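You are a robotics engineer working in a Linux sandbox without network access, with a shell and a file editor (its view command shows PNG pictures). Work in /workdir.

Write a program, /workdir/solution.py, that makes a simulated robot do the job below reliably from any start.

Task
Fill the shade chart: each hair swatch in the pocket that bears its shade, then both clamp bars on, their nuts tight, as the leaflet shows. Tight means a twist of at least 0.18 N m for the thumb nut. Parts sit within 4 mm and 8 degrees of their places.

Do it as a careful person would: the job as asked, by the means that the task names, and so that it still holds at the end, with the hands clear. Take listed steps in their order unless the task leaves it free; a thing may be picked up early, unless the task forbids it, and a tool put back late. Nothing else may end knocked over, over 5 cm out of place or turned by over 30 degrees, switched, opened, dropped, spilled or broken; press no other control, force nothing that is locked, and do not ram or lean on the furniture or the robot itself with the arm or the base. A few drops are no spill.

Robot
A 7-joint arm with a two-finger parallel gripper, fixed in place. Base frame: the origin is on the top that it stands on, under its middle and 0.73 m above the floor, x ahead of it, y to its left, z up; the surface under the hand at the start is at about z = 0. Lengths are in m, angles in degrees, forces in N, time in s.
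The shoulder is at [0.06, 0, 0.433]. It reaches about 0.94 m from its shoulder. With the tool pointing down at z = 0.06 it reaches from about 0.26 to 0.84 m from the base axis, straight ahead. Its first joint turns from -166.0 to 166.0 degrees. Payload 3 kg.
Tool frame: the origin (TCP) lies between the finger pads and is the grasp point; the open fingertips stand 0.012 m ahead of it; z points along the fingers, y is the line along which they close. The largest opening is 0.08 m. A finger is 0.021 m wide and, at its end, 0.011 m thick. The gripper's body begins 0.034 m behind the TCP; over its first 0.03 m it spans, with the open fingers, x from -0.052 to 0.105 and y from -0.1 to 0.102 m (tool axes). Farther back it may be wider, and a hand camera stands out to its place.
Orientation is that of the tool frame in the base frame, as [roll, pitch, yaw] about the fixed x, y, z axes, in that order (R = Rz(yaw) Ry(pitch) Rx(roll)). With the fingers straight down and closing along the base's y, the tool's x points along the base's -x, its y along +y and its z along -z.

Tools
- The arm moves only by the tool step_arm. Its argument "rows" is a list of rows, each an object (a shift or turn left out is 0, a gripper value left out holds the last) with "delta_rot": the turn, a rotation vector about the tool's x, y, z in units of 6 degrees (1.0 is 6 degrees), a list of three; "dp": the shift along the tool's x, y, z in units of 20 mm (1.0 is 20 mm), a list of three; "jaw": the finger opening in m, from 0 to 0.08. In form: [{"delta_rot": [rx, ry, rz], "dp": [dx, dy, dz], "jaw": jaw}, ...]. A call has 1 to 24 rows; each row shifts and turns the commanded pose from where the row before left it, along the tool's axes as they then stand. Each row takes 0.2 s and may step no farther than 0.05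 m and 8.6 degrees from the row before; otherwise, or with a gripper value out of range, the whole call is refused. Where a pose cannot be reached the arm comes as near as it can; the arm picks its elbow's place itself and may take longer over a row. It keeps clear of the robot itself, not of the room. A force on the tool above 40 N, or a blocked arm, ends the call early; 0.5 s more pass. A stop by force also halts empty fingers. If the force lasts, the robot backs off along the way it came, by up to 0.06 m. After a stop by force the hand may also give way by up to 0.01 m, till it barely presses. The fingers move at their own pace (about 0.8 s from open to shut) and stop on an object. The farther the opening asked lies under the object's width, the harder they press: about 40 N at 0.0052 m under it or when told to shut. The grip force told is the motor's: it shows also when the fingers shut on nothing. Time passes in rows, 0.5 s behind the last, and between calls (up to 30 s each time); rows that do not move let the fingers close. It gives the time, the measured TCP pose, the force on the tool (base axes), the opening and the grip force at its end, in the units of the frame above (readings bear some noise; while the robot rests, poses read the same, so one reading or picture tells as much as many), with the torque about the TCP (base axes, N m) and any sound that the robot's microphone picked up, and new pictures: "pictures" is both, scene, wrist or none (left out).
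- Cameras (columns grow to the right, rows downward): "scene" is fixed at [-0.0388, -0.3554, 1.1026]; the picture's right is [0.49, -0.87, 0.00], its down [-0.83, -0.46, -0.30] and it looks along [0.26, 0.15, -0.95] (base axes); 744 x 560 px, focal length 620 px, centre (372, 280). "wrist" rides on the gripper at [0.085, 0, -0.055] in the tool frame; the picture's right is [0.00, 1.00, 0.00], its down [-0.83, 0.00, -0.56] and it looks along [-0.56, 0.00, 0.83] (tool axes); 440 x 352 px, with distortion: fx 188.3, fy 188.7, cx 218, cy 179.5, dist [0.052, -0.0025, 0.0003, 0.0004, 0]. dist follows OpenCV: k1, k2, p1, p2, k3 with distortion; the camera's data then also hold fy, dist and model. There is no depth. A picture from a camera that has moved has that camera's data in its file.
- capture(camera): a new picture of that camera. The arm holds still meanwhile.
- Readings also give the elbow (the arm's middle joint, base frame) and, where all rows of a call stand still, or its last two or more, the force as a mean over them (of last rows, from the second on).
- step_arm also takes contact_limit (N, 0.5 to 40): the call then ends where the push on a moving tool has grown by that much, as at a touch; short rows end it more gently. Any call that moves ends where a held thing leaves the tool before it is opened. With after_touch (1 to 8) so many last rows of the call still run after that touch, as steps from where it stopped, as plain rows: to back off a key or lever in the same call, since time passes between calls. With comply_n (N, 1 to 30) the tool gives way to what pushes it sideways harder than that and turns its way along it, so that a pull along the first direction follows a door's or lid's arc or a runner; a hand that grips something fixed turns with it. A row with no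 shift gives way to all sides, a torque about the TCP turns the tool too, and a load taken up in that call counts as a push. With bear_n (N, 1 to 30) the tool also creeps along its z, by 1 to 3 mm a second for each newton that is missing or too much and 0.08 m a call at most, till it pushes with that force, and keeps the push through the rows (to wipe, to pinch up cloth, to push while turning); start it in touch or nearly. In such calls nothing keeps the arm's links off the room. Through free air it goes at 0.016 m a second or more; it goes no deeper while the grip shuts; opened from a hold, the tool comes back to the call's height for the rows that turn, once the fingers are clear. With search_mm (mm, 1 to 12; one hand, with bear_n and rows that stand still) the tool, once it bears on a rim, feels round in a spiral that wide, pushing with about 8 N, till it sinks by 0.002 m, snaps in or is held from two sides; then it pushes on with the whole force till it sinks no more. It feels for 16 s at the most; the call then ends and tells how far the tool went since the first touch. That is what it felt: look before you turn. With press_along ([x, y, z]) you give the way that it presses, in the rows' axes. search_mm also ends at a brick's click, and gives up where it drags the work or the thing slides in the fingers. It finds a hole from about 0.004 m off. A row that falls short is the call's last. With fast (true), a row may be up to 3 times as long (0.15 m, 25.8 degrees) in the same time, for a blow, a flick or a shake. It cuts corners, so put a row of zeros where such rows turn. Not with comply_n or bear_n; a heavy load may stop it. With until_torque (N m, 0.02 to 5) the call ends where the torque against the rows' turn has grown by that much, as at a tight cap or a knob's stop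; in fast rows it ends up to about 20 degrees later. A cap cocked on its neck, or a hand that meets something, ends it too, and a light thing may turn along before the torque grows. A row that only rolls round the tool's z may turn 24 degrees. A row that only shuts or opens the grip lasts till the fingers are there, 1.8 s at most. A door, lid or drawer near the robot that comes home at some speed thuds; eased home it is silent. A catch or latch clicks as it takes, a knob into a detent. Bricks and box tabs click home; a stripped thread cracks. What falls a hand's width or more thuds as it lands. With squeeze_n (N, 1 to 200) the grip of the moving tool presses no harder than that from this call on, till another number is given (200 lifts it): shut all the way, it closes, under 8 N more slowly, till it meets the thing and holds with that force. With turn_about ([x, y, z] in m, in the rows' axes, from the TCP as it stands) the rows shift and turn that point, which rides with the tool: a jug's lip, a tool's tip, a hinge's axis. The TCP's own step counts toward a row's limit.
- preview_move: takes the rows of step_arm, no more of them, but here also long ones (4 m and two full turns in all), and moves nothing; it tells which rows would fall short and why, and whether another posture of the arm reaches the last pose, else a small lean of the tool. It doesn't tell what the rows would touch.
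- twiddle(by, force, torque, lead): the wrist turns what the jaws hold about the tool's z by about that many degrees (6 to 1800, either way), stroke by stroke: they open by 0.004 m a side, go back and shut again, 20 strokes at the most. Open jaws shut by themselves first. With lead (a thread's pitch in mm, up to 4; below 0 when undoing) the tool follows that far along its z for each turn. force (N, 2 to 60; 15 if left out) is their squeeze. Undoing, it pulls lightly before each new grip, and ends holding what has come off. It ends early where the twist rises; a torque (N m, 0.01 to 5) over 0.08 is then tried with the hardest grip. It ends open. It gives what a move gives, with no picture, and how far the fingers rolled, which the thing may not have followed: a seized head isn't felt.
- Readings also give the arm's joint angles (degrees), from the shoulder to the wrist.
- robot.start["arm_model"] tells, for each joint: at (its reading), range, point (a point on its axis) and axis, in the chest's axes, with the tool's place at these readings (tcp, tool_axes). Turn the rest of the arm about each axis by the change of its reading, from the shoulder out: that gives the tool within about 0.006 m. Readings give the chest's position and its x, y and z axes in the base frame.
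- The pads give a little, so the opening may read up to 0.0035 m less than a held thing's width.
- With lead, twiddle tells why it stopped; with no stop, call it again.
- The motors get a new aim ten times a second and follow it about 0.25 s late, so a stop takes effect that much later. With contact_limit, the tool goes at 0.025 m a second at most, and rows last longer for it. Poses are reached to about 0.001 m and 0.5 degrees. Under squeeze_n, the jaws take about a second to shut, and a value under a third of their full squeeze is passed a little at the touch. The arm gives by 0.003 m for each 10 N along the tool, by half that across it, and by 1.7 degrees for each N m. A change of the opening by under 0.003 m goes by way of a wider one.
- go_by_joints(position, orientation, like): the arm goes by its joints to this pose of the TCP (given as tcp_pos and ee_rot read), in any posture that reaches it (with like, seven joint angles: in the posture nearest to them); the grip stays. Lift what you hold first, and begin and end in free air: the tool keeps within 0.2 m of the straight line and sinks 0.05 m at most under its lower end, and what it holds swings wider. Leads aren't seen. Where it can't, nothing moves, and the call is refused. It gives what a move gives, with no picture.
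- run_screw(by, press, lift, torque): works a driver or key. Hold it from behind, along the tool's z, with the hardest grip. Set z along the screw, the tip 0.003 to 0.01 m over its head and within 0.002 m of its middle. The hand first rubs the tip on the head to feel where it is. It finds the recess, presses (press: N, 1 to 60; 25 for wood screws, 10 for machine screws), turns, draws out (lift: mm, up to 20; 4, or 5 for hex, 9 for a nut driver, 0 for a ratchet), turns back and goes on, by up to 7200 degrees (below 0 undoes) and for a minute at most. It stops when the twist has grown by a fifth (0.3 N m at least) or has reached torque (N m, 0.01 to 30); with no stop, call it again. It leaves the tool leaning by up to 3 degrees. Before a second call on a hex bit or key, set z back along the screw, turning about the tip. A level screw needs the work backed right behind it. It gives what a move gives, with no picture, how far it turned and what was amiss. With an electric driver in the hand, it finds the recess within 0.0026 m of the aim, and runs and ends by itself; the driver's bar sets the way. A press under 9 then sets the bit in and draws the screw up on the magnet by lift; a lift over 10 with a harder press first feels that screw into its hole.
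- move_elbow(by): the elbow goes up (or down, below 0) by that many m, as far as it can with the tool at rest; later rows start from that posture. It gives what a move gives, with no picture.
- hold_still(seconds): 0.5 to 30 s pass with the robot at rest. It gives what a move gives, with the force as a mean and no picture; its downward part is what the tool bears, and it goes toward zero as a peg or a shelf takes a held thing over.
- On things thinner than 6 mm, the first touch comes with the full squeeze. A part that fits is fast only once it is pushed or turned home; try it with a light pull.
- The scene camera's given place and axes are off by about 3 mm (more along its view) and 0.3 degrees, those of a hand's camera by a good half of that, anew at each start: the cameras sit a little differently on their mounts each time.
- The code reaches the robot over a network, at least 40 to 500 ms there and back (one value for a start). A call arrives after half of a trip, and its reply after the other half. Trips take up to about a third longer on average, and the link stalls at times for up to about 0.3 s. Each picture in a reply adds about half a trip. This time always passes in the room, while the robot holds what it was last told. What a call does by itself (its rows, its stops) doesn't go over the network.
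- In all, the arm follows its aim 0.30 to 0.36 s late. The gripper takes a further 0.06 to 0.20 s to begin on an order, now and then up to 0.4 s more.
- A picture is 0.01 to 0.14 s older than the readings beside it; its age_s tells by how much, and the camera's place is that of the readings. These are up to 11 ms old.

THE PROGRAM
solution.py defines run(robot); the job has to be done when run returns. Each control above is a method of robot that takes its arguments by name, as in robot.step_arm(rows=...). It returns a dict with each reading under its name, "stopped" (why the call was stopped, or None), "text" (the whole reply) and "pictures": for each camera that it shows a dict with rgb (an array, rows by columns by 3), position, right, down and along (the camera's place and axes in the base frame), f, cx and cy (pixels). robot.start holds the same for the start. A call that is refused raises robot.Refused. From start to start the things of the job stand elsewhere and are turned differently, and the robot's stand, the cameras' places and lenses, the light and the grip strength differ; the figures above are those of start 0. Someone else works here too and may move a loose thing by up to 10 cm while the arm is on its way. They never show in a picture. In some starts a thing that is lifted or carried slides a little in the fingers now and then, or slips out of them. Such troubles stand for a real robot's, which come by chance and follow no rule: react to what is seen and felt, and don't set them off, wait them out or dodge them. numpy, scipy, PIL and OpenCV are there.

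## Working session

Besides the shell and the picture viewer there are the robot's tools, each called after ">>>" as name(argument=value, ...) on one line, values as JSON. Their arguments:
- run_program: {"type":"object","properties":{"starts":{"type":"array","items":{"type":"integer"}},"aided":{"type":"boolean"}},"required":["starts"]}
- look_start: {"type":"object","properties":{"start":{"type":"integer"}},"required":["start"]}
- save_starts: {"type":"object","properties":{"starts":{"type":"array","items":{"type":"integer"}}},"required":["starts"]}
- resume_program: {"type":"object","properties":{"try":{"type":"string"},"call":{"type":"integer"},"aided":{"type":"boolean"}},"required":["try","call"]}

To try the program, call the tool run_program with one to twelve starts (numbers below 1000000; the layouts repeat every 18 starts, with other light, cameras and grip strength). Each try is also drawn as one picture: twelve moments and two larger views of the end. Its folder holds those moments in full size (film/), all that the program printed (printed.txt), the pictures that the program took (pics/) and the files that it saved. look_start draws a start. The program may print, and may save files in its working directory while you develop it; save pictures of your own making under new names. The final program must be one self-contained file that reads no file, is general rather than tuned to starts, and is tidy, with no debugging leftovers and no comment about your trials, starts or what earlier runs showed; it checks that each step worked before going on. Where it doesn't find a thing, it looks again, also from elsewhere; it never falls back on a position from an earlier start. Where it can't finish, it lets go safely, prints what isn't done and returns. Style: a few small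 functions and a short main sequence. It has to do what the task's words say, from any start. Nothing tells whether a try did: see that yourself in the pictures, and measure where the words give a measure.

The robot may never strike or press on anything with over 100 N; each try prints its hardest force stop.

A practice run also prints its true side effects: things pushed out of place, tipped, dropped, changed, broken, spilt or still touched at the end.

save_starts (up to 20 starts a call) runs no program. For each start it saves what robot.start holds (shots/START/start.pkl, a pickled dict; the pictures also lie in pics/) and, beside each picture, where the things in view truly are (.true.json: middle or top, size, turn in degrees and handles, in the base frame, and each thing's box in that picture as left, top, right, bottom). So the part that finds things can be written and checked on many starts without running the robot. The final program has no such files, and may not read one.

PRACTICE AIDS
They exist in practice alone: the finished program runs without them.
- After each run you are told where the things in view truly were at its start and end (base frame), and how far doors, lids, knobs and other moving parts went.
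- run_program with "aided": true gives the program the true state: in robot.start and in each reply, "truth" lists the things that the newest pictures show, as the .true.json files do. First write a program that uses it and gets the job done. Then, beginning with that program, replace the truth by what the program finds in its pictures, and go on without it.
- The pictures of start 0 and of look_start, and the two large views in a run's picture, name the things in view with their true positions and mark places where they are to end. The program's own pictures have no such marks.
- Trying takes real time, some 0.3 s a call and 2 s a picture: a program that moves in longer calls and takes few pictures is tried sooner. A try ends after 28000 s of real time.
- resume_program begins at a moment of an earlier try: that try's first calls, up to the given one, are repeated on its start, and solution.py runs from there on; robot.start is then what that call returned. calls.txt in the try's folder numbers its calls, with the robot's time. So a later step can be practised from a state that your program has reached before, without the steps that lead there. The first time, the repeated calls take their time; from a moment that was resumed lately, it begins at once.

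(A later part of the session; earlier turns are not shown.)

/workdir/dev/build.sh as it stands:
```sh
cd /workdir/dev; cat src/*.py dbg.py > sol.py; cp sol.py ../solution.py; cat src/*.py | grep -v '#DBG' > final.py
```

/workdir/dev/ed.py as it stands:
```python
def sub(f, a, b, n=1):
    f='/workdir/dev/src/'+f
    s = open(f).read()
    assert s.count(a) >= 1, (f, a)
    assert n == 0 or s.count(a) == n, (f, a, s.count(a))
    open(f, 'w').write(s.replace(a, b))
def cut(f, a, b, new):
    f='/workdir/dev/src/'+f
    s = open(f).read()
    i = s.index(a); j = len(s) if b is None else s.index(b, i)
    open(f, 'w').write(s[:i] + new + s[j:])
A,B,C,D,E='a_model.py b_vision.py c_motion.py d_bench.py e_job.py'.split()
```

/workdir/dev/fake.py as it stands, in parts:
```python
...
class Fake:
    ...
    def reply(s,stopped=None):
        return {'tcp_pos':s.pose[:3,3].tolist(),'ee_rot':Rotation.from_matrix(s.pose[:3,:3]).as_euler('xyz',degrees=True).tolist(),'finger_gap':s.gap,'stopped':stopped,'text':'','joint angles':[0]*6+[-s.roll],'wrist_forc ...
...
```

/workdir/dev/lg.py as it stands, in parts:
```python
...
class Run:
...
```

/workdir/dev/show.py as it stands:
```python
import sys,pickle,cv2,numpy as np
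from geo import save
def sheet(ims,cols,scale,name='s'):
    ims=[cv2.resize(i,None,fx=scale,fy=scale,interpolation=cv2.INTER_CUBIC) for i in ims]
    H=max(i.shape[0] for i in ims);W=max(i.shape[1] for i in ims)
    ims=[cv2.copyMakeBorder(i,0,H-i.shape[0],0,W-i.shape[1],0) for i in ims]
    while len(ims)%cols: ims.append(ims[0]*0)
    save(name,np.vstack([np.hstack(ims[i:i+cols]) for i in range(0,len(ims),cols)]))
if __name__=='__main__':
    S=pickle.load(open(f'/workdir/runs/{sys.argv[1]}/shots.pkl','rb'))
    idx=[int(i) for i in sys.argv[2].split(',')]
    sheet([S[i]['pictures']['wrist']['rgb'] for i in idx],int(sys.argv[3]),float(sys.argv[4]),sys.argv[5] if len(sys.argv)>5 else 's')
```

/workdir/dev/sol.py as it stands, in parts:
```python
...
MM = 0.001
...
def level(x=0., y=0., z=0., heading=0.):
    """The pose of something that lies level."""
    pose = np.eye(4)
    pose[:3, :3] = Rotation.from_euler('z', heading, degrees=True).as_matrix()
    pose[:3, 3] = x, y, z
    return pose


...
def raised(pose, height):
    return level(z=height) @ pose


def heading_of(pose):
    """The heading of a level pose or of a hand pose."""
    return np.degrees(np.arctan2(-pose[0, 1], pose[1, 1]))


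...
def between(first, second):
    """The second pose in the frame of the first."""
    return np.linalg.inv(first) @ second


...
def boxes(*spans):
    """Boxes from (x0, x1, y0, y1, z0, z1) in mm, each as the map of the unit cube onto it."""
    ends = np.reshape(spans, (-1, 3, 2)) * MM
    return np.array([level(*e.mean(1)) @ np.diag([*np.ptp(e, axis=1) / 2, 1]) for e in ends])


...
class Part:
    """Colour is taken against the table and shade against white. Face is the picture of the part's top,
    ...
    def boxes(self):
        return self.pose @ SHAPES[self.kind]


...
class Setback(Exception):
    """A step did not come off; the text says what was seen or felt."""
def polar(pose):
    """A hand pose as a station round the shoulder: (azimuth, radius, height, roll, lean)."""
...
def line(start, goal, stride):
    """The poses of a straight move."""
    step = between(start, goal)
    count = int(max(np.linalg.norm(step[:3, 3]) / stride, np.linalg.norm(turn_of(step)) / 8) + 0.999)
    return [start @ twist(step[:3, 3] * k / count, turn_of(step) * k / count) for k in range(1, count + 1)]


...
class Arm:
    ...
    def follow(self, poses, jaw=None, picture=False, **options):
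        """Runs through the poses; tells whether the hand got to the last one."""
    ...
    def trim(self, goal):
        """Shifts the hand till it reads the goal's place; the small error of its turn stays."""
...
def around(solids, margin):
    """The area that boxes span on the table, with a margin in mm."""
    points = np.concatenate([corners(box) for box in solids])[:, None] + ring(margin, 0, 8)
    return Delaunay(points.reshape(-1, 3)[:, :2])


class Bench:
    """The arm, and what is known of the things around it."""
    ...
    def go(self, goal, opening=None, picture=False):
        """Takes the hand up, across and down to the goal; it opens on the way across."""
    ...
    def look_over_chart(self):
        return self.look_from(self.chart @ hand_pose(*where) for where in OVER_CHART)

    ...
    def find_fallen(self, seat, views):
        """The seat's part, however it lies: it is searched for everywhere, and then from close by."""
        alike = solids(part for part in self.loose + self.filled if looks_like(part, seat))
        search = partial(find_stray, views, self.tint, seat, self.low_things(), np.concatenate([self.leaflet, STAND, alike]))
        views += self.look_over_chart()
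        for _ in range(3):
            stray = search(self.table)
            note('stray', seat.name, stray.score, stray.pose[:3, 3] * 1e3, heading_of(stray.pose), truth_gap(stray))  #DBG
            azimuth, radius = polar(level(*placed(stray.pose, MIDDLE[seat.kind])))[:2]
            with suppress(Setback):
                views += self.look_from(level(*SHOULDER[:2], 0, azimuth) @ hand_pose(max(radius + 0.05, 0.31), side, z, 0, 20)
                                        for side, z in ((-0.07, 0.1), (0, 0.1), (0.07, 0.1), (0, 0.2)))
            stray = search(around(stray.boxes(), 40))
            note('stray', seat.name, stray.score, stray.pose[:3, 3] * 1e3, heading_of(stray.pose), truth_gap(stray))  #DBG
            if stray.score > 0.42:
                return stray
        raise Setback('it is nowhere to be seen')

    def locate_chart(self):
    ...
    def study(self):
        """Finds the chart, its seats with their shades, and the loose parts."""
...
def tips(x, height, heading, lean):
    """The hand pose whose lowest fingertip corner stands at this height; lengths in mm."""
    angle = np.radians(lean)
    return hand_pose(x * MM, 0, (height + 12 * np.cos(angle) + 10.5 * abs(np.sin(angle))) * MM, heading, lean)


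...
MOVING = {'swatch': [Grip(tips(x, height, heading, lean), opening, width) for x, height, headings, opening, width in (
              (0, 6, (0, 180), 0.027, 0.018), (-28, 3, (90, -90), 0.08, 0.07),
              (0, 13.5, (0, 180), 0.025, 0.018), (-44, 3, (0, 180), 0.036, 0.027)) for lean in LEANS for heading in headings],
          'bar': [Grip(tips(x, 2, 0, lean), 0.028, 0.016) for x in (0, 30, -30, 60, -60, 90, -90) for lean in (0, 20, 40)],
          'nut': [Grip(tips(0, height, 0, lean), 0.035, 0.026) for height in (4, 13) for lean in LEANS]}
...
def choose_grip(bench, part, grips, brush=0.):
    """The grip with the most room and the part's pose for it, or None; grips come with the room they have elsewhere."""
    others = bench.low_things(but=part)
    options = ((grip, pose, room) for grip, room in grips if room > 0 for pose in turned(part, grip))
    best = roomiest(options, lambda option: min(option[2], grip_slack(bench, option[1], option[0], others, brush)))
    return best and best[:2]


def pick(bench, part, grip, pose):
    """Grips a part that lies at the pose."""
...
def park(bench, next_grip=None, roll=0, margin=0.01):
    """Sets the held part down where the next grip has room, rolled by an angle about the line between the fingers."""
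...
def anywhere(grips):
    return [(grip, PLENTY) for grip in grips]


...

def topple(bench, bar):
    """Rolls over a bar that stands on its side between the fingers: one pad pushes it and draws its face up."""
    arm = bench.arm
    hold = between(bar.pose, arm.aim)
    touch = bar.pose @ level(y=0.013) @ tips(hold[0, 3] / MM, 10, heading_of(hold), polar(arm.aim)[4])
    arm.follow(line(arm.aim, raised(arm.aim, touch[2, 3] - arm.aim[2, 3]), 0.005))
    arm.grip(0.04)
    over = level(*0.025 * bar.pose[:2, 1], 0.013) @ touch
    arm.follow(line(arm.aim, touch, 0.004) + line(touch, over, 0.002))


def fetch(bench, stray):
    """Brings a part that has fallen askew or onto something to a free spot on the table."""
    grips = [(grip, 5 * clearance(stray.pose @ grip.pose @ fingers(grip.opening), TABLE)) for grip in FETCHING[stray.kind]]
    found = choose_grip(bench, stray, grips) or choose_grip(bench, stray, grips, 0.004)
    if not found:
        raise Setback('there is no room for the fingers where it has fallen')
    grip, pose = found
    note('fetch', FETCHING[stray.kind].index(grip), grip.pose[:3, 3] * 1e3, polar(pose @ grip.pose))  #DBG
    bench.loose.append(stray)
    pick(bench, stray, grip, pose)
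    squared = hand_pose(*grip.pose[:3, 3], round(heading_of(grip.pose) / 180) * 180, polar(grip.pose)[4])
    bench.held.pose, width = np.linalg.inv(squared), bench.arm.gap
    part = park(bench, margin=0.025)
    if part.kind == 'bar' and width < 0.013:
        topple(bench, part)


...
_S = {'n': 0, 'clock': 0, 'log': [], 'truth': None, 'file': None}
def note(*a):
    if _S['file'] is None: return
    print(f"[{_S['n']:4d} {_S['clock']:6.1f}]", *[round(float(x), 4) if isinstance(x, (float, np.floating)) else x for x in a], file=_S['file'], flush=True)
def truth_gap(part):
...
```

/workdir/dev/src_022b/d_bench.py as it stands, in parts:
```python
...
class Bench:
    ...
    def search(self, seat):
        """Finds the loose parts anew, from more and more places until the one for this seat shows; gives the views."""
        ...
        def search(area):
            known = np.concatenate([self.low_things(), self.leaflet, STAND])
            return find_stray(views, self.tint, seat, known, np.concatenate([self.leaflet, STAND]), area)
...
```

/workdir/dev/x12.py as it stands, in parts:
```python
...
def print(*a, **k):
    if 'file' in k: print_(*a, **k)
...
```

View /workdir/dev/s1.png

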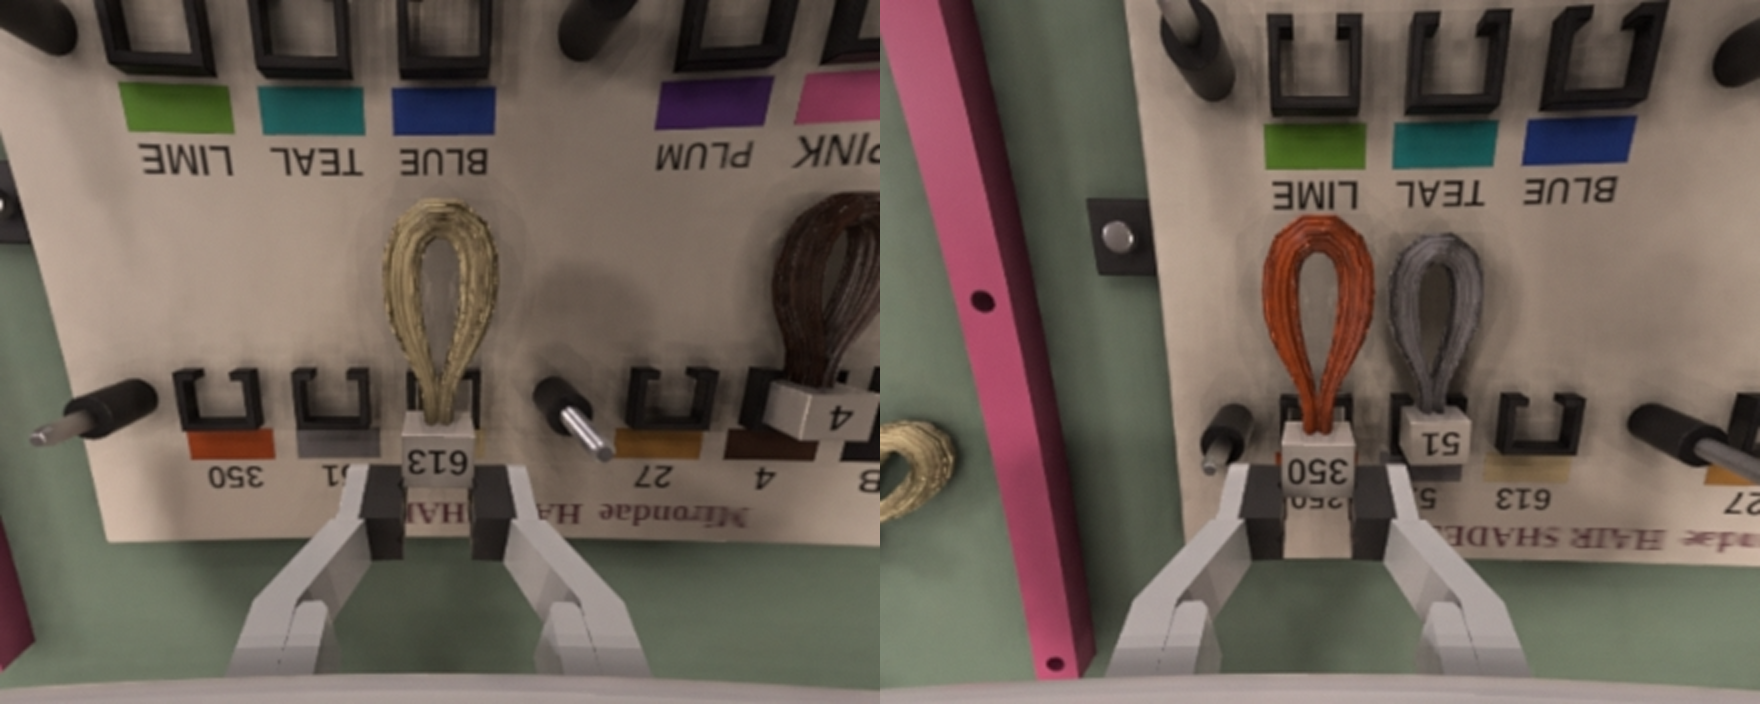

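```bash
cd /workdir/dev; python - <<'E'
from lg import *
R=Run('024_start42');print([n for n in R.files if 60<n<100])
R=Run('024_start45');print([n for n in R.files if 755<n<772])
E
python lg.py 024_start42 75,77,79,81 2 2; python lg.py 024_start45 calls 760 768 | cut -c1-250
```

```text
[61, 63, 65, 67, 69, 71, 73, 75, 77, 79, 81, 83, 85, 87, 89, 91, 93, 95, 97, 99]
[761, 763, 769]
760 1619.4 step_arm 4 {'contact_limit': 5} [0.3819, 0.2408, 0.0185] [180.0, -40.0, -171.0] [0.6, 0.1, -0.3] [0.01, 0.01, 0.0] 0.0284 0.2  []
761 1620.8 step_arm 2 {'squeeze_n': 200, 'pictures': 'wrist'} [0.382, 0.2408, 0.0186] [180.0, -40.0, -171.0] [-0.1, 0.2, -0.2] [0.02, 0.0, -0.01] 0.0149 40.0  ['mean force: [0.23, -0.08, 0.49]']
763 1625.5 step_arm 17 {'pictures': 'wrist'} [0.263, 0.0165, 0.0799] [179.9, -40.1, -100.4] [-1.2, -0.1, -0.5] [0.04, 0.01, -0.01] 0.0148 39.4  []
764 1626.8 step_arm 2 {} [0.2621, 0.0172, 0.0797] [179.9, -40.1, -100.4] [0.6, 0.1, -1.3] [0.01, 0.01, -0.04] 0.0148 40.6  []
765 1628.0 step_arm 2 {} [0.2622, 0.0172, 0.0797] [179.9, -40.1, -100.5] [-0.4, 0.4, -1.0] [0.0, -0.01, 0.02] 0.0148 39.8  []
766 1632.2 step_arm 17 {'contact_limit': 10} [0.262, 0.0168, 0.0476] [179.9, -40.1, -100.0] [0.5, -0.2, 1.1] [-0.22, 0.03, 0.0] 0.0149 39.9 stopped in row 17: the force on the tool passed its limit at ['stops so far: 1, the hardest at 40 N']
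767 1633.6 step_arm 2 {} [0.2619, 0.0166, 0.0476] [179.9, -40.1, -100.0] [-0.6, -0.3, 0.0] [-0.03, -0.01, 0.0] 0.0201 0.1  ['mean force: [-0.11, 0.23, -0.15]', 'stops so far: 1, the hardest at 40 N']
```

View /workdir/dev/s1.png

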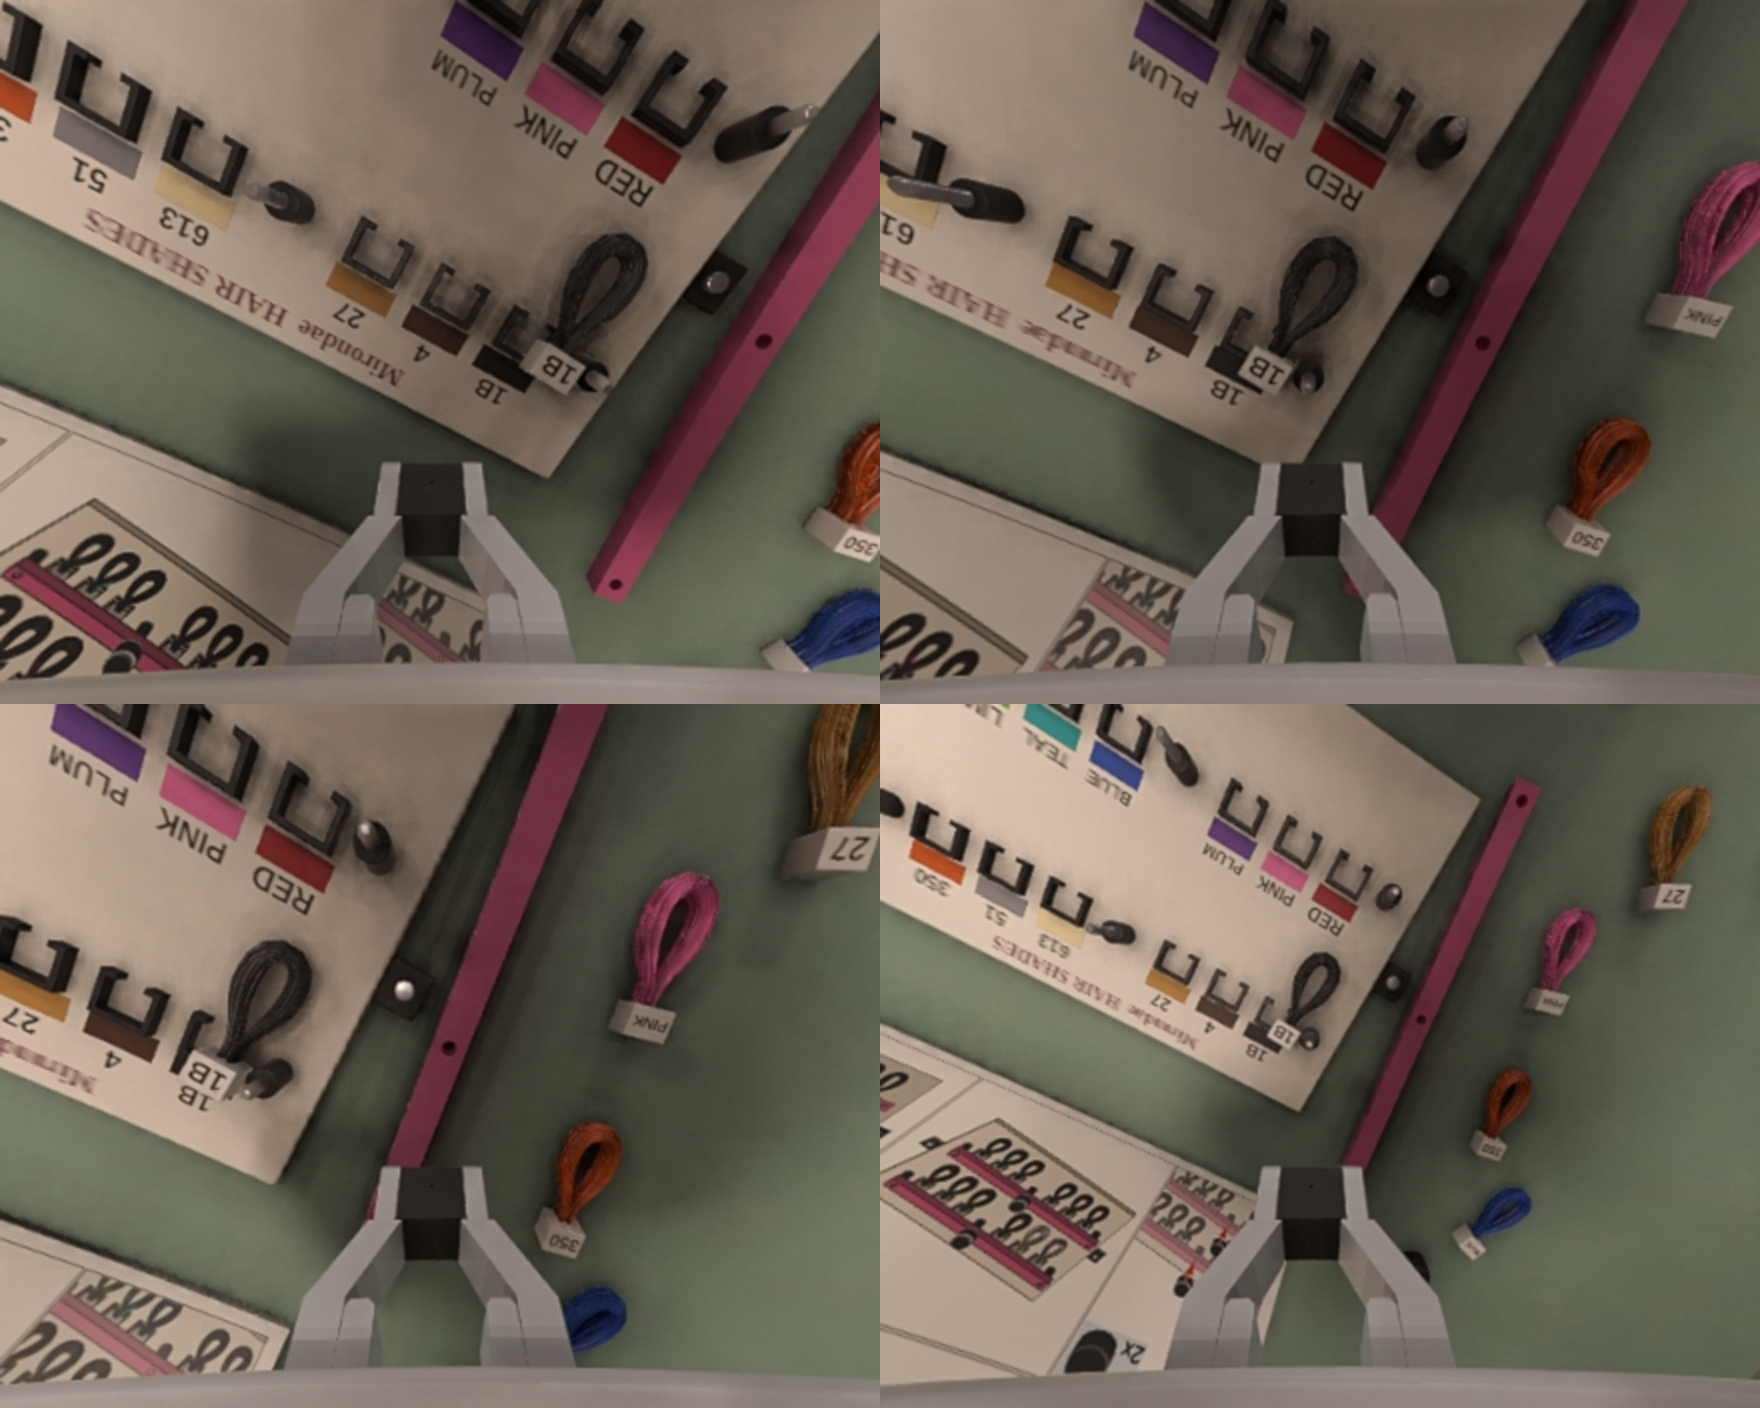

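```bash
cd /workdir/dev; python - <<'E'
from ed import *
sub(D,'''        views += self.look_over_chart()
        for _ in range(3):
            stray = search(self.table)''','''        views += self.look_over_chart()
        strays = []
        for _ in range(3):
            stray = search(self.table)''')
sub(D,'''            stray = search(around(stray.boxes(), 40))
            note('stray', seat.name, stray.score, stray.pose[:3, 3] * 1e3, heading_of(stray.pose), truth_gap(stray))  #DBG
            if stray.score > 0.42:
                return stray
        raise Setback('it is nowhere to be seen')
''','''            strays.append(search(around(stray.boxes(), 40)))
            note('stray', seat.name, strays[-1].score, strays[-1].pose[:3, 3] * 1e3, heading_of(strays[-1].pose), truth_gap(strays[-1]))  #DBG
            if strays[-1].score > 0.42:
                break
        best = max(strays, key=lambda stray: stray.score)
        if best.score < 0.3:
            raise Setback('it is nowhere to be seen')
        return best
''')
E
sh build.sh
cat > x15.py <<'E'


def topple2(bench, bar, half, tall, inset, press, sweep_to, side=1):
    arm = bench.arm
    hold = between(bar.pose, arm.aim)
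    hand = lambda y, z: bar.pose @ level(y=side * (y - 20) * MM) @ tips(hold[0, 3] / MM, z, heading_of(hold), polar(arm.aim)[4])
    arm.follow(line(arm.aim, raised(arm.aim, .02), 0.005))
    arm.grip(0.04)
    arm.follow(line(arm.aim, hand(half - inset, tall + 3), 0.005))
    arm.trim(hand(half - inset, tall + 3))
    r = np.hypot(inset, tall) - press; a0 = -np.degrees(np.arctan2(inset, tall))
    arc = [hand(half + r * np.sin(a), r * np.cos(a)) for a in np.radians(np.linspace(a0, sweep_to, 12))]
    arm.follow([arc[0]] * 2); f = arm.reply['wrist_force']
    arm.follow(arc + [arc[-1]])
    print('   ', half, inset, press, sweep_to, f, arm.reply['wrist_force'], arm.reply['stopped'])

def _run(robot):
    bench = Bench(robot); arm = bench.arm
    bench.study()
    def state(p):
        arm.grip(arm.gap, picture=True)
        t = min((t for t in arm.reply['truth'] if 'bar' in t['name']), key=lambda t: np.linalg.norm(t['centre'][:2] - p.pose[:2, 3]))
        return t, Part('bar', level(*t['centre'][:2], 0, t['yaw']))
    bar = min((p for p in bench.loose if p.kind == 'bar'), key=lambda p: p.pose[1, 3])
    pick(bench, bar, *choose_grip(bench, bar, anywhere(MOVING['bar'])))
    bar = park(bench, margin=0.03)
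    for k in range(12):
        t, now = state(bar); print(k, t['centre'], t['yaw'], t['tilt'], end=' | ')
        bench.loose.remove(bar); bar = now; bench.loose.append(bar)
        found = choose_grip(bench, bar, anywhere(MOVING['bar']))
        if not found: break
        grip, pose = found
        bench.go(pose @ grip.pose, 0.028); bar.pose = pose
        side = 1 if (pose[:2, 1] @ (np.array(_S.setdefault('home', pose[:2, 3].copy())) - pose[:2, 3])) >= 0 else -1
        if t['centre'][2] > 0.007:
            topple2(bench, bar, 6, 16, 3, 1, 45, side)
        else:
            inset, press, to = [(2, 1, 60), (3, 1, 60), (2, 2, 70), (1.5, 1, 50)][k % 4]
            topple2(bench, bar, 8, 12, inset, press, to, side)
        arm.follow(line(arm.aim, raised(arm.aim, .04), .02))
E
cat sol.py x15.py > ../solution.py
```

```text
(no output)
```

>>> run_program(starts=[41], aided=true)

```text
start 41: the program ran to its end; ended at 297 s after 177 calls; force stops 0; side effects: none; picture: runs/028_start41/film.png
truly, at the start (base frame, m): black hair swatch middle [0.43, 0.132, 0.009], turned -114.0 degrees; brown hair swatch middle [0.326, -0.375, 0.009], turned -104.0 degrees; gold hair swatch middle [0.252, 0.259, 0.009], turned -110.0 degrees; cream hair swatch middle [0.158, -0.325, 0.009], turned -91.0 degrees; grey hair swatch middle [0.282, -0.512, 0.009], turned -128.0 degrees; orange hair swatch middle [0.391, 0.228, 0.009], turned -99.0 degrees; red hair swatch middle [0.049, -0.448, 0.009], turned -90.0 degrees; pink hair swatch middle [0.306, 0.159, 0.009], turned -114.0 degrees; purple hair swatch middle [0.378, -0.468, 0.009], turned -121.0 degrees; blue hair swatch middle [0.481, 0.255, 0.009], turned -102.0 degrees; green hair swatch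 middle [0.191, -0.432, 0.009], turned -111.0 degrees; clamp bar middle [0.358, 0.119, 0.006], turned -10.0 degrees; clamp bar middle [0.28, -0.31, 0.006], turned -10.0 degrees; thumb nut middle [0.534, 0.142, 0.009], turned -100.0 degrees; thumb nut middle [0.438, -0.435, 0.009], turned -112.0 degrees; leaflet middle [0.593, -0.145, 0.133], turned -100.0 degrees
truly, at the end (base frame, m): brown hair swatch middle [0.326, -0.375, 0.009], turned -104.0 degrees; gold hair swatch middle [0.252, 0.259, 0.009], turned -110.0 degrees; cream hair swatch middle [0.158, -0.325, 0.009], turned -91.0 degrees; grey hair swatch middle [0.282, -0.512, 0.009], turned -128.0 degrees; red hair swatch middle [0.049, -0.448, 0.009], turned -90.0 degrees; pink hair swatch middle [0.306, 0.159, 0.009], turned -114.0 degrees; purple hair swatch middle [0.378, -0.468, 0.009], turned -121.0 degrees; green hair swatch middle [0.191, -0.432, 0.009], turned -111.0 degrees; clamp bar middle [0.358, 0.119, 0.006], turned -10.0 degrees; clamp bar middle [0.029, -0.3, 0.008], turned -127.0 degrees; thumb nut middle [0.534, 0.142, 0.009], turned -100.0 degrees; thumb nut middle [0.438, -0.435, 0.009], turned -112.0 degrees
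0 [0.029, -0.297, 0.006] -126.0 0 |     8 2 1 60 [0.2, 1.6, 3.3] [0.1, 0.5, -0.2] None
1 [0.025, -0.296, 0.006] -126.0 0 |     8 3 1 60 [0.7, 1.0, 3.5] [0.6, -0.2, 0.2] None
2 [0.024, -0.296, 0.006] -126.0 0 |     8 2 2 70 [0.8, 1.2, 6.7] [-0.1, 0.7, 0.8] None
3 [0.024, -0.297, 0.006] -126.0 0 |     8 1.5 1 50 [2.1, 1.2, 3.7] [1.0, -0.1, 0.3] None
4 [0.032, -0.303, 0.008] -126.0 90 |     6 3 1 45 [0.5, 0.6, 4.6] [0.0, -0.3, 0.7] None
5 [0.028, -0.3, 0.006] -126.0 0 |     8 3 1 60 [0.1, 0.2, 4.6] [-0.4, -0.5, 0.0] None
6 [0.021, -0.294, 0.008] -126.0 90 |     6 3 1 45 [0.9, 0.3, 3.5] [0.4, -0.1, -0.2] None
7 [0.027, -0.297, 0.006] -127.0 0 |     8 1.5 1 50 [0.6, 0.9, 5.6] [0.2, 0.0, -0.7] None
8 [0.024, -0.296, 0.006] -127.0 0 |     8 2 1 60 [-1.1, 0.2, 1.5] [-0.2, 0.2, 0.2] None
9 [0.024, -0.296, 0.006] -127.0 0 |     8 3 1 60 [-0.7, 0.6, 3.6] [0.4, 0.2, -0.4] None
10 [0.024, -0.296, 0.006] -127.0 0 |     8 2 2 70 [-0.2, 0.7, 6.0] [0.0, 0.6, -0.9] None
11 [0.03, -0.3, 0.008] -127.0 90 |     6 3 1 45 [1.1, -0.7, 4.7] [0.1, 0.0, -0.3] None
```

```bash
cd /workdir/dev; python - <<'E'
from ed import *
s=open(E).read()
a=s.index('def topple(');b=s.index('def fetch(')
s=s[:a]+'''def topple(bench, bar):
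    """Rolls over a bar that stands on its side between the fingers: a fingertip bears on its top and draws that over the edge."""
    arm = bench.arm
    along, heading, lean = between(bar.pose, arm.aim)[0, 3] / MM, heading_of(between(bar.pose, arm.aim)), polar(arm.aim)[4]
    arc = [bar.pose @ level(y=0.015 * np.sin(angle) - 0.014) @ tips(along, 15 * np.cos(angle), heading, lean)
           for angle in np.radians(np.linspace(-12, 55, 14))]
    above = raised(arc[0], 0.005)
    arm.follow(line(arm.aim, raised(arm.aim, 0.02), 0.005))
    arm.grip(0.04)
    arm.follow(line(arm.aim, above, 0.005))
    arm.trim(above)
    arm.follow([arc[0]] * 3 + arc)


'''+s[b:]
open(E,'w').write(s)
E
sh build.sh
python - <<'E'
s=open('/workdir/dev/x15.py').read()
s=s.replace('''            topple2(bench, bar, 6, 16, 3, 1, 45, side)
''','''            stray = Part('bar', bar.pose @ level(z=.002)); bench.loose.remove(bar); _S.pop('home')
            print('fetch'); fetch(bench, stray); bar = bench.loose[-1]
''').replace("[(2, 1, 60), (3, 1, 60), (2, 2, 70), (1.5, 1, 50)][k % 4]","[(2.5, 1.5, 70), (3, 1.5, 70), (2, 2, 70)][k % 3]").replace("range(12)","range(16)").replace("    print('   ', half, inset, press, sweep_to, f, arm.reply['wrist_force'], arm.reply['stopped'])\n","").replace("print(k, t['centre'], t['yaw'], t['tilt'], end=' | ')","print(k, t['tilt'], end=' | ')").replace("print('fetch');","print('fetch', end=' ');")
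open('/workdir/dev/x15.py','w').write(s)
E
cat sol.py x15.py > ../solution.py
```

```text
Traceback (most recent call last):
  File "<stdin>", line 2, in <module>
FileNotFoundError: [Errno 2] No such file or directory: 'e_job.py'
```

>>> run_program(starts=[41,39], aided=true)

```text
start 41: the program ran to its end; ended at 592 s after 324 calls; force stops 0; side effects: none; picture: runs/029_start41/film.png
truly, at the start (base frame, m): black hair swatch middle [0.43, 0.132, 0.009], turned -114.0 degrees; brown hair swatch middle [0.326, -0.375, 0.009], turned -104.0 degrees; gold hair swatch middle [0.252, 0.259, 0.009], turned -110.0 degrees; cream hair swatch middle [0.158, -0.325, 0.009], turned -91.0 degrees; grey hair swatch middle [0.282, -0.512, 0.009], turned -128.0 degrees; orange hair swatch middle [0.391, 0.228, 0.009], turned -99.0 degrees; red hair swatch middle [0.049, -0.448, 0.009], turned -90.0 degrees; pink hair swatch middle [0.306, 0.159, 0.009], turned -114.0 degrees; purple hair swatch middle [0.378, -0.468, 0.009], turned -121.0 degrees; blue hair swatch middle [0.481, 0.255, 0.009], turned -102.0 degrees; green hair swatch middle [0.191, -0.432, 0.009], turned -111.0 degrees; clamp bar middle [0.358, 0.119, 0.006], turned -10.0 degrees; clamp bar middle [0.28, -0.31, 0.006], turned -10.0 degrees; thumb nut middle [0.534, 0.142, 0.009], turned -100.0 degrees; thumb nut middle [0.438, -0.435, 0.009], turned -112.0 degrees; leaflet middle [0.593, -0.145, 0.133], turned -100.0 degrees
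truly, at the end (base frame, m): black hair swatch middle [0.43, 0.132, 0.009], turned -114.0 degrees; brown hair swatch middle [0.326, -0.375, 0.009], turned -104.0 degrees; gold hair swatch middle [0.252, 0.259, 0.009], turned -110.0 degrees; cream hair swatch middle [0.158, -0.325, 0.009], turned -91.0 degrees; grey hair swatch middle [0.282, -0.512, 0.009], turned -128.0 degrees; orange hair swatch middle [0.391, 0.228, 0.009], turned -99.0 degrees; red hair swatch middle [0.049, -0.448, 0.009], turned -90.0 degrees; pink hair swatch middle [0.306, 0.159, 0.009], turned -114.0 degrees; purple hair swatch middle [0.378, -0.468, 0.009], turned -121.0 degrees; green hair swatch middle [0.191, -0.432, 0.009], turned -111.0 degrees; clamp bar middle [0.358, 0.119, 0.006], turned -10.0 degrees; clamp bar middle [0.035, -0.302, 0.008], turned -126.0 degrees; thumb nut middle [0.438, -0.435, 0.009], turned -112.0 degrees
0 0 | 1 0 | 2 90 | fetch 3 90 | fetch 4 90 | fetch 5 90 | fetch 6 90 | fetch 7 90 | fetch 8 90 | fetch 9 90 | fetch 10 90 | fetch 11 90 | fetch 12 90 | fetch 13 90 | fetch 14 90 | fetch 15 90 | fetch

start 39: the program ran to its end; ended at 601 s after 323 calls; force stops 0; side effects: none; picture: runs/029_start39/film.png
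truly, at the start (base frame, m): black hair swatch middle [0.452, 0.093, 0.009], turned -98.0 degrees; brown hair swatch middle [0.386, -0.397, 0.009], turned -84.0 degrees; cream hair swatch middle [0.088, -0.269, 0.009], turned -70.0 degrees; grey hair swatch middle [0.253, -0.521, 0.009], turned -65.0 degrees; orange hair swatch middle [0.47, 0.225, 0.009], turned -109.0 degrees; red hair swatch middle [0.086, -0.425, 0.009], turned -87.0 degrees; pink hair swatch middle [0.215, 0.2, 0.009], turned -126.0 degrees; purple hair swatch middle [0.194, -0.33, 0.009], turned -137.0 degrees; blue hair swatch middle [0.431, 0.333, 0.009], turned -87.0 degrees; teal hair swatch middle [0.266, 0.346, 0.009], turned -102.0 degrees; green hair swatch middle [0.189, -0.42, 0.009], turned -98.0 degrees; clamp bar middle [0.263, 0.125, 0.006], turned -1.0 degrees; clamp bar middle [0.279, -0.31, 0.006], turned -10.0 degrees; thumb nut middle [0.495, 0.147, 0.009], turned -71.0 degrees; thumb nut middle [0.483, -0.413, 0.009], turned -112.0 degrees; leaflet middle [0.593, -0.145, 0.133], turned -100.0 degrees
truly, at the end (base frame, m): black hair swatch middle [0.452, 0.093, 0.009], turned -98.0 degrees; brown hair swatch middle [0.386, -0.397, 0.009], turned -84.0 degrees; cream hair swatch middle [0.088, -0.269, 0.009], turned -70.0 degrees; grey hair swatch middle [0.253, -0.521, 0.009], turned -65.0 degrees; orange hair swatch middle [0.47, 0.225, 0.009], turned -109.0 degrees; red hair swatch middle [0.086, -0.425, 0.009], turned -87.0 degrees; purple hair swatch middle [0.194, -0.33, 0.009], turned -137.0 degrees; blue hair swatch middle [0.431, 0.333, 0.009], turned -87.0 degrees; teal hair swatch middle [0.252, 0.347, 0.009], turned -98.0 degrees; green hair swatch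 middle [0.189, -0.42, 0.009], turned -98.0 degrees; clamp bar middle [0.263, 0.125, 0.006], turned -1.0 degrees; clamp bar middle [0.348, 0.372, 0.008], turned 81.0 degrees; thumb nut middle [0.495, 0.147, 0.009], turned -71.0 degrees; thumb nut middle [0.483, -0.413, 0.009], turned -112.0 degrees
0 0 | 1 0 | 2 90 | fetch 3 90 | fetch 4 90 | fetch 5 90 | fetch 6 90 | fetch 7 90 | fetch 8 90 | fetch 9 90 | fetch 10 90 | fetch 11 90 | fetch 12 90 | fetch 13 90 | fetch 14 90 | fetch 15 90 | fetch
```

```bash
cd /workdir/dev; cat ed.py; python - <<'X'
s=open('src/e_job.py').read()
a=s.index('def topple(');b=s.index('def fetch(')
s=s[:a]+'''def topple(bench, bar):
    """Rolls over a bar that stands on its side between the fingers: a fingertip bears on its top and draws that over the edge."""
    arm = bench.arm
    hold, lean = between(bar.pose, arm.aim), polar(arm.aim)[4]
    arc = [bar.pose @ level(y=0.015 * np.sin(angle) - 0.014) @ tips(hold[0, 3] / MM, 15 * np.cos(angle), heading_of(hold), lean)
           for angle in np.radians(np.linspace(-12, 55, 14))]
    above = raised(arc[0], 0.005)
    arm.follow(line(arm.aim, raised(arm.aim, 0.02), 0.005))
    arm.grip(0.04)
    arm.follow(line(arm.aim, above, 0.005))
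    arm.trim(above)
    arm.follow([arc[0]] * 3 + arc)


'''+s[b:]
open('src/e_job.py','w').write(s)
X
sh build.sh; cat sol.py x15.py > ../solution.py; grep -n "arc\[0\]" ../solution.py | head -3; grep -n "strays" ../solution.py | head -2
```

```text
def sub(f, a, b, n=1):
    f='/workdir/dev/src/'+f
    s = open(f).read()
    assert s.count(a) >= 1, (f, a)
    assert n == 0 or s.count(a) == n, (f, a, s.count(a))
    open(f, 'w').write(s.replace(a, b))
def cut(f, a, b, new):
    f='/workdir/dev/src/'+f
    s = open(f).read()
    i = s.index(a); j = len(s) if b is None else s.index(b, i)
    open(f, 'w').write(s[:i] + new + s[j:])
A,B,C,D,E='a_model.py b_vision.py c_motion.py d_bench.py e_job.py'.split()
1291:    above = raised(arc[0], 0.005)
1296:    arm.follow([arc[0]] * 3 + arc)
1636:    arm.follow([arc[0]] * 2); f = arm.reply['wrist_force']
1069:        strays = []
1077:            strays.append(search(around(stray.boxes(), 40)))
```

>>> run_program(starts=[41,39], aided=true)

```text
start 41: the program ran to its end; ended at 510 s after 290 calls; force stops 1, the hardest at 40 N; side effects: none; picture: runs/030_start41/film.png
truly, at the start (base frame, m): black hair swatch middle [0.43, 0.132, 0.009], turned -114.0 degrees; brown hair swatch middle [0.326, -0.375, 0.009], turned -104.0 degrees; gold hair swatch middle [0.252, 0.259, 0.009], turned -110.0 degrees; cream hair swatch middle [0.158, -0.325, 0.009], turned -91.0 degrees; grey hair swatch middle [0.282, -0.512, 0.009], turned -128.0 degrees; orange hair swatch middle [0.391, 0.228, 0.009], turned -99.0 degrees; red hair swatch middle [0.049, -0.448, 0.009], turned -90.0 degrees; pink hair swatch middle [0.306, 0.159, 0.009], turned -114.0 degrees; purple hair swatch middle [0.378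, -0.468, 0.009], turned -121.0 degrees; blue hair swatch middle [0.481, 0.255, 0.009], turned -102.0 degrees; green hair swatch middle [0.191, -0.432, 0.009], turned -111.0 degrees; clamp bar middle [0.358, 0.119, 0.006], turned -10.0 degrees; clamp bar middle [0.28, -0.31, 0.006], turned -10.0 degrees; thumb nut middle [0.534, 0.142, 0.009], turned -100.0 degrees; thumb nut middle [0.438, -0.435, 0.009], turned -112.0 degrees; leaflet middle [0.593, -0.145, 0.133], turned -100.0 degrees
truly, at the end (base frame, m): 
0 0 | 1 90 | fetch 2 90 | fetch 3 90 | fetch 4 90 | fetch 5 180 | 6 180 | 7 180 | 8 90 | fetch 9 90 | fetch 10 0 | 11 90 | fetch 12 90 | fetch 13 90 | fetch un
    t, now = state(bar); print(k, t['tilt'], end=' | ')
             ~~~~~^^^^^
  File "solution.py", line 1644, in state
    t = min((t for t in arm.reply['truth'] if 'bar' in t['name']), key=lambda t: np.linalg.norm(t['centre'][:2] - p.pose[:2, 3]))
ValueError: min() iterable argument is empty

start 39: the program ran to its end; ended at 146 s after 71 calls; force stops 0; side effects: none; picture: runs/030_start39/film.png
truly, at the start (base frame, m): black hair swatch middle [0.452, 0.093, 0.009], turned -98.0 degrees; brown hair swatch middle [0.386, -0.397, 0.009], turned -84.0 degrees; cream hair swatch middle [0.088, -0.269, 0.009], turned -70.0 degrees; grey hair swatch middle [0.253, -0.521, 0.009], turned -65.0 degrees; orange hair swatch middle [0.47, 0.225, 0.009], turned -109.0 degrees; red hair swatch middle [0.086, -0.425, 0.009], turned -87.0 degrees; pink hair swatch middle [0.215, 0.2, 0.009], turned -126.0 degrees; purple hair swatch middle [0.194, -0.33, 0.009], turned -137.0 degrees; blue hair swatch middle [0.431, 0.333, 0.009], turned -87.0 degrees; teal hair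 swatch middle [0.266, 0.346, 0.009], turned -102.0 degrees; green hair swatch middle [0.189, -0.42, 0.009], turned -98.0 degrees; clamp bar middle [0.263, 0.125, 0.006], turned -1.0 degrees; clamp bar middle [0.279, -0.31, 0.006], turned -10.0 degrees; thumb nut middle [0.495, 0.147, 0.009], turned -71.0 degrees; thumb nut middle [0.483, -0.413, 0.009], turned -112.0 degrees; leaflet middle [0.593, -0.145, 0.133], turned -100.0 degrees
truly, at the end (base frame, m): 
0 0 | 1 90 | fetch un
    t, now = state(bar); print(k, t['tilt'], end=' | ')
             ~~~~~^^^^^
  File "solution.py", line 1644, in state
    t = min((t for t in arm.reply['truth'] if 'bar' in t['name']), key=lambda t: np.linalg.norm(t['centre'][:2] - p.pose[:2, 3]))
ValueError: min() iterable argument is empty
```

```bash
cd /workdir/dev; python lg.py 030_start39 calls 52 72 | cut -c1-220;  python - <<'E'
from lg import *
R=Run('030_start39');print([n for n in R.files if 40<n])
R=Run('030_start41')
for n,name,k,c in R.log if hasattr(R,'log') else R.by.values():
    if '40 N (' in str(c.get('stopped')): print(n,c['tcp_pos'],c['stopped'])
E
grep -v "\] go" ../runs/030_start41/log.txt | cut -c1-150 | head -40
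```

```text
52 112.0 step_arm 8 {} [0.3515, 0.3666, 0.0134] [179.9, 0.0, -99.2] [0.0, -0.5, 1.0] [0.0, 0.01, 0.01] 0.0274 0.0  []
54 114.3 step_arm 4 {} [0.3514, 0.3685, 0.0824] [179.9, 0.0, -99.2] [0.0, 0.2, -0.9] [-0.01, 0.03, 0.02] 0.0274 0.1  []
55 116.7 step_arm 7 {} [0.3513, 0.3686, 0.0321] [179.9, 0.0, -98.6] [0.2, -0.1, 0.0] [0.03, 0.0, 0.0] 0.0314 0.1  []
56 118.0 step_arm 2 {} [0.3507, 0.3676, 0.034] [179.9, 0.0, -98.7] [0.5, 0.5, -0.5] [-0.02, -0.03, 0.0] 0.0314 0.1  []
57 119.2 step_arm 2 {} [0.3508, 0.3675, 0.033] [179.9, 0.0, -98.7] [-0.3, -0.4, -0.7] [-0.01, -0.03, 0.0] 0.0314 0.2  []
58 120.9 step_arm 4 {'contact_limit': 5} [0.3508, 0.3671, 0.0141] [179.9, 0.0, -98.6] [0.2, -0.4, 0.1] [0.02, -0.03, -0.01] 0.0314 0.1  []
59 122.5 step_arm 2 {'squeeze_n': 200, 'pictures': 'wrist'} [0.3508, 0.3671, 0.0137] [179.9, 0.0, -99.1] [-0.4, -0.4, 0.0] [-0.11, 0.0, -0.02] 0.012 24.2  ['mean force: [-0.27, -0.13, 0.04]']
61 127.0 step_arm 11 {} [0.3602, 0.3687, 0.0371] [179.9, 0.0, -99.1] [1.3, 0.5, -0.7] [0.01, 0.02, 0.0] 0.012 24.1  []
62 130.6 step_arm 13 {'contact_limit': 3} [0.3589, 0.3689, 0.0136] [179.9, 0.0, -99.1] [-0.2, 0.3, 0.9] [-0.06, 0.0, -0.03] 0.012 24.4 stopped in row 13: the force on the tool changed by as much  []
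63 132.3 step_arm 2 {} [0.3588, 0.3688, 0.0136] [179.9, 0.0, -99.1] [-0.4, 0.3, -0.2] [0.02, 0.0, -0.02] 0.0167 0.0  ['mean force: [0.23, 0.22, 0.1]']
64 133.9 step_arm 4 {} [0.3588, 0.3672, 0.0345] [179.9, 0.0, -99.1] [0.8, 0.0, 0.2] [-0.02, -0.01, -0.01] 0.0167 0.2  []
65 135.4 step_arm 2 {} [0.3588, 0.3672, 0.0345] [179.9, 0.0, -99.1] [0.9, -0.2, 0.4] [0.04, 0.0, 0.02] 0.0399 0.0  ['mean force: [0.3, -0.09, 0.31]']
66 137.0 step_arm 4 {} [0.3759, 0.365, 0.0323] [179.9, 0.0, -99.1] [-0.1, 0.3, 0.9] [-0.01, 0.0, -0.01] 0.0399 0.1  []
67 138.3 step_arm 2 {} [0.3761, 0.3674, 0.0322] [179.9, 0.0, -99.1] [0.2, -0.6, 0.0] [-0.02, -0.03, 0.04] 0.0399 0.1  []
68 139.6 step_arm 2 {} [0.3753, 0.366, 0.0321] [179.9, 0.0, -99.1] [-0.7, 0.6, -0.6] [0.01, 0.01, -0.01] 0.0399 0.0  []
69 143.8 step_arm 17 {} [0.3604, 0.3687, 0.0202] [179.9, 0.0, -99.1] [-0.6, -1.0, 0.2] [-0.01, 0.02, 0.03] 0.0399 0.0  []
70 145.1 step_arm 2 {} [0.3603, 0.369, 0.0592] [179.9, 0.0, -99.1] [-0.6, 0.2, 0.3] [0.02, 0.01, 0.0] 0.0399 0.1  []
71 146.3 step_arm 2 {'pictures': 'wrist'} [0.3603, 0.3689, 0.0591] [179.9, 0.0, -99.1] [0.5, -0.3, -0.9] [0.01, 0.03, 0.0] 0.0399 0.0  ['mean force: [-0.06, -0.04, -0.05]']
[49, 59, 71]
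90 [0.0154, -0.2879, 0.0281] stopped in row 3: the force on the tool passed its limit at 40 N (the readings are from after the stop); the commanded pose is now the measured one
[  25   45.9] chart [308.16 -93.18] -10.4274 0.8918 6
[  31   67.9] gripped 0.0155
[  51  107.5] fetch 0 [ 0.  0. 13.] [-94.53   0.3    0.01 -31.47  -0.  ]
[  58  117.9] gripped 0.0117
[  73  145.5] fetch 0 [ 0.  0. 13.] [-96.13   0.3    0.01 -29.87  -0.  ]
[  80  155.8] gripped 0.0116
[  95  180.0] fetch 0 [ 0.  0. 13.] [-95.94   0.3    0.01 -30.06  -0.  ]
[ 102  190.3] gripped 0.0116
[ 117  218.0] fetch 0 [ 0.  0. 13.] [-95.6    0.3    0.01 -30.4   -0.  ]
[ 123  227.0] gripped 0.012
[ 174  310.0] fetch 0 [ 0.  0. 13.] [-94.87   0.31   0.01 -31.13  -0.  ]
[ 180  319.1] gripped 0.0114
[ 195  346.5] fetch 0 [ 0.  0. 13.] [-93.53   0.31   0.01 -32.47  -0.  ]
[ 202  356.4] gripped 0.0117
[ 228  401.6] fetch 0 [ 0.  0. 13.] [-93.34   0.31   0.01 -32.66  -0.  ]
[ 234  410.7] gripped 0.0118
[ 249  438.6] fetch 0 [ 0.  0. 13.] [-96.28   0.3    0.01 -29.72  -0.  ]
[ 256  448.9] gripped 0.0115
[ 271  476.5] fetch 0 [ 0.  0. 13.] [-96.09   0.3    0.01 -29.91  -0.  ]
[ 278  486.8] gripped 0.0118
[ 290  510.1] Traceback (most recent call last):
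  File "solution.py", line 1618, in run
    try: _run(_Spy(robot))
         ~~~~^^^^^^^^^^^^^
  File "solution.py", line 1650, in _run
    t, now = state(bar); print(k, t['tilt'], end=' | ')
             ~~~~~^^^^^
  File "solution.py", line 1644, in state
    t = min((t for t in arm.reply['truth'] if 'bar' in t['name']), key=lambda t: np.linalg.norm(t['centre'][:2] - p.pose[:2, 3]))
ValueError: min() iterable argument is empty

[ 290  510.1] END real 399.5246 cpu 40.1456
```

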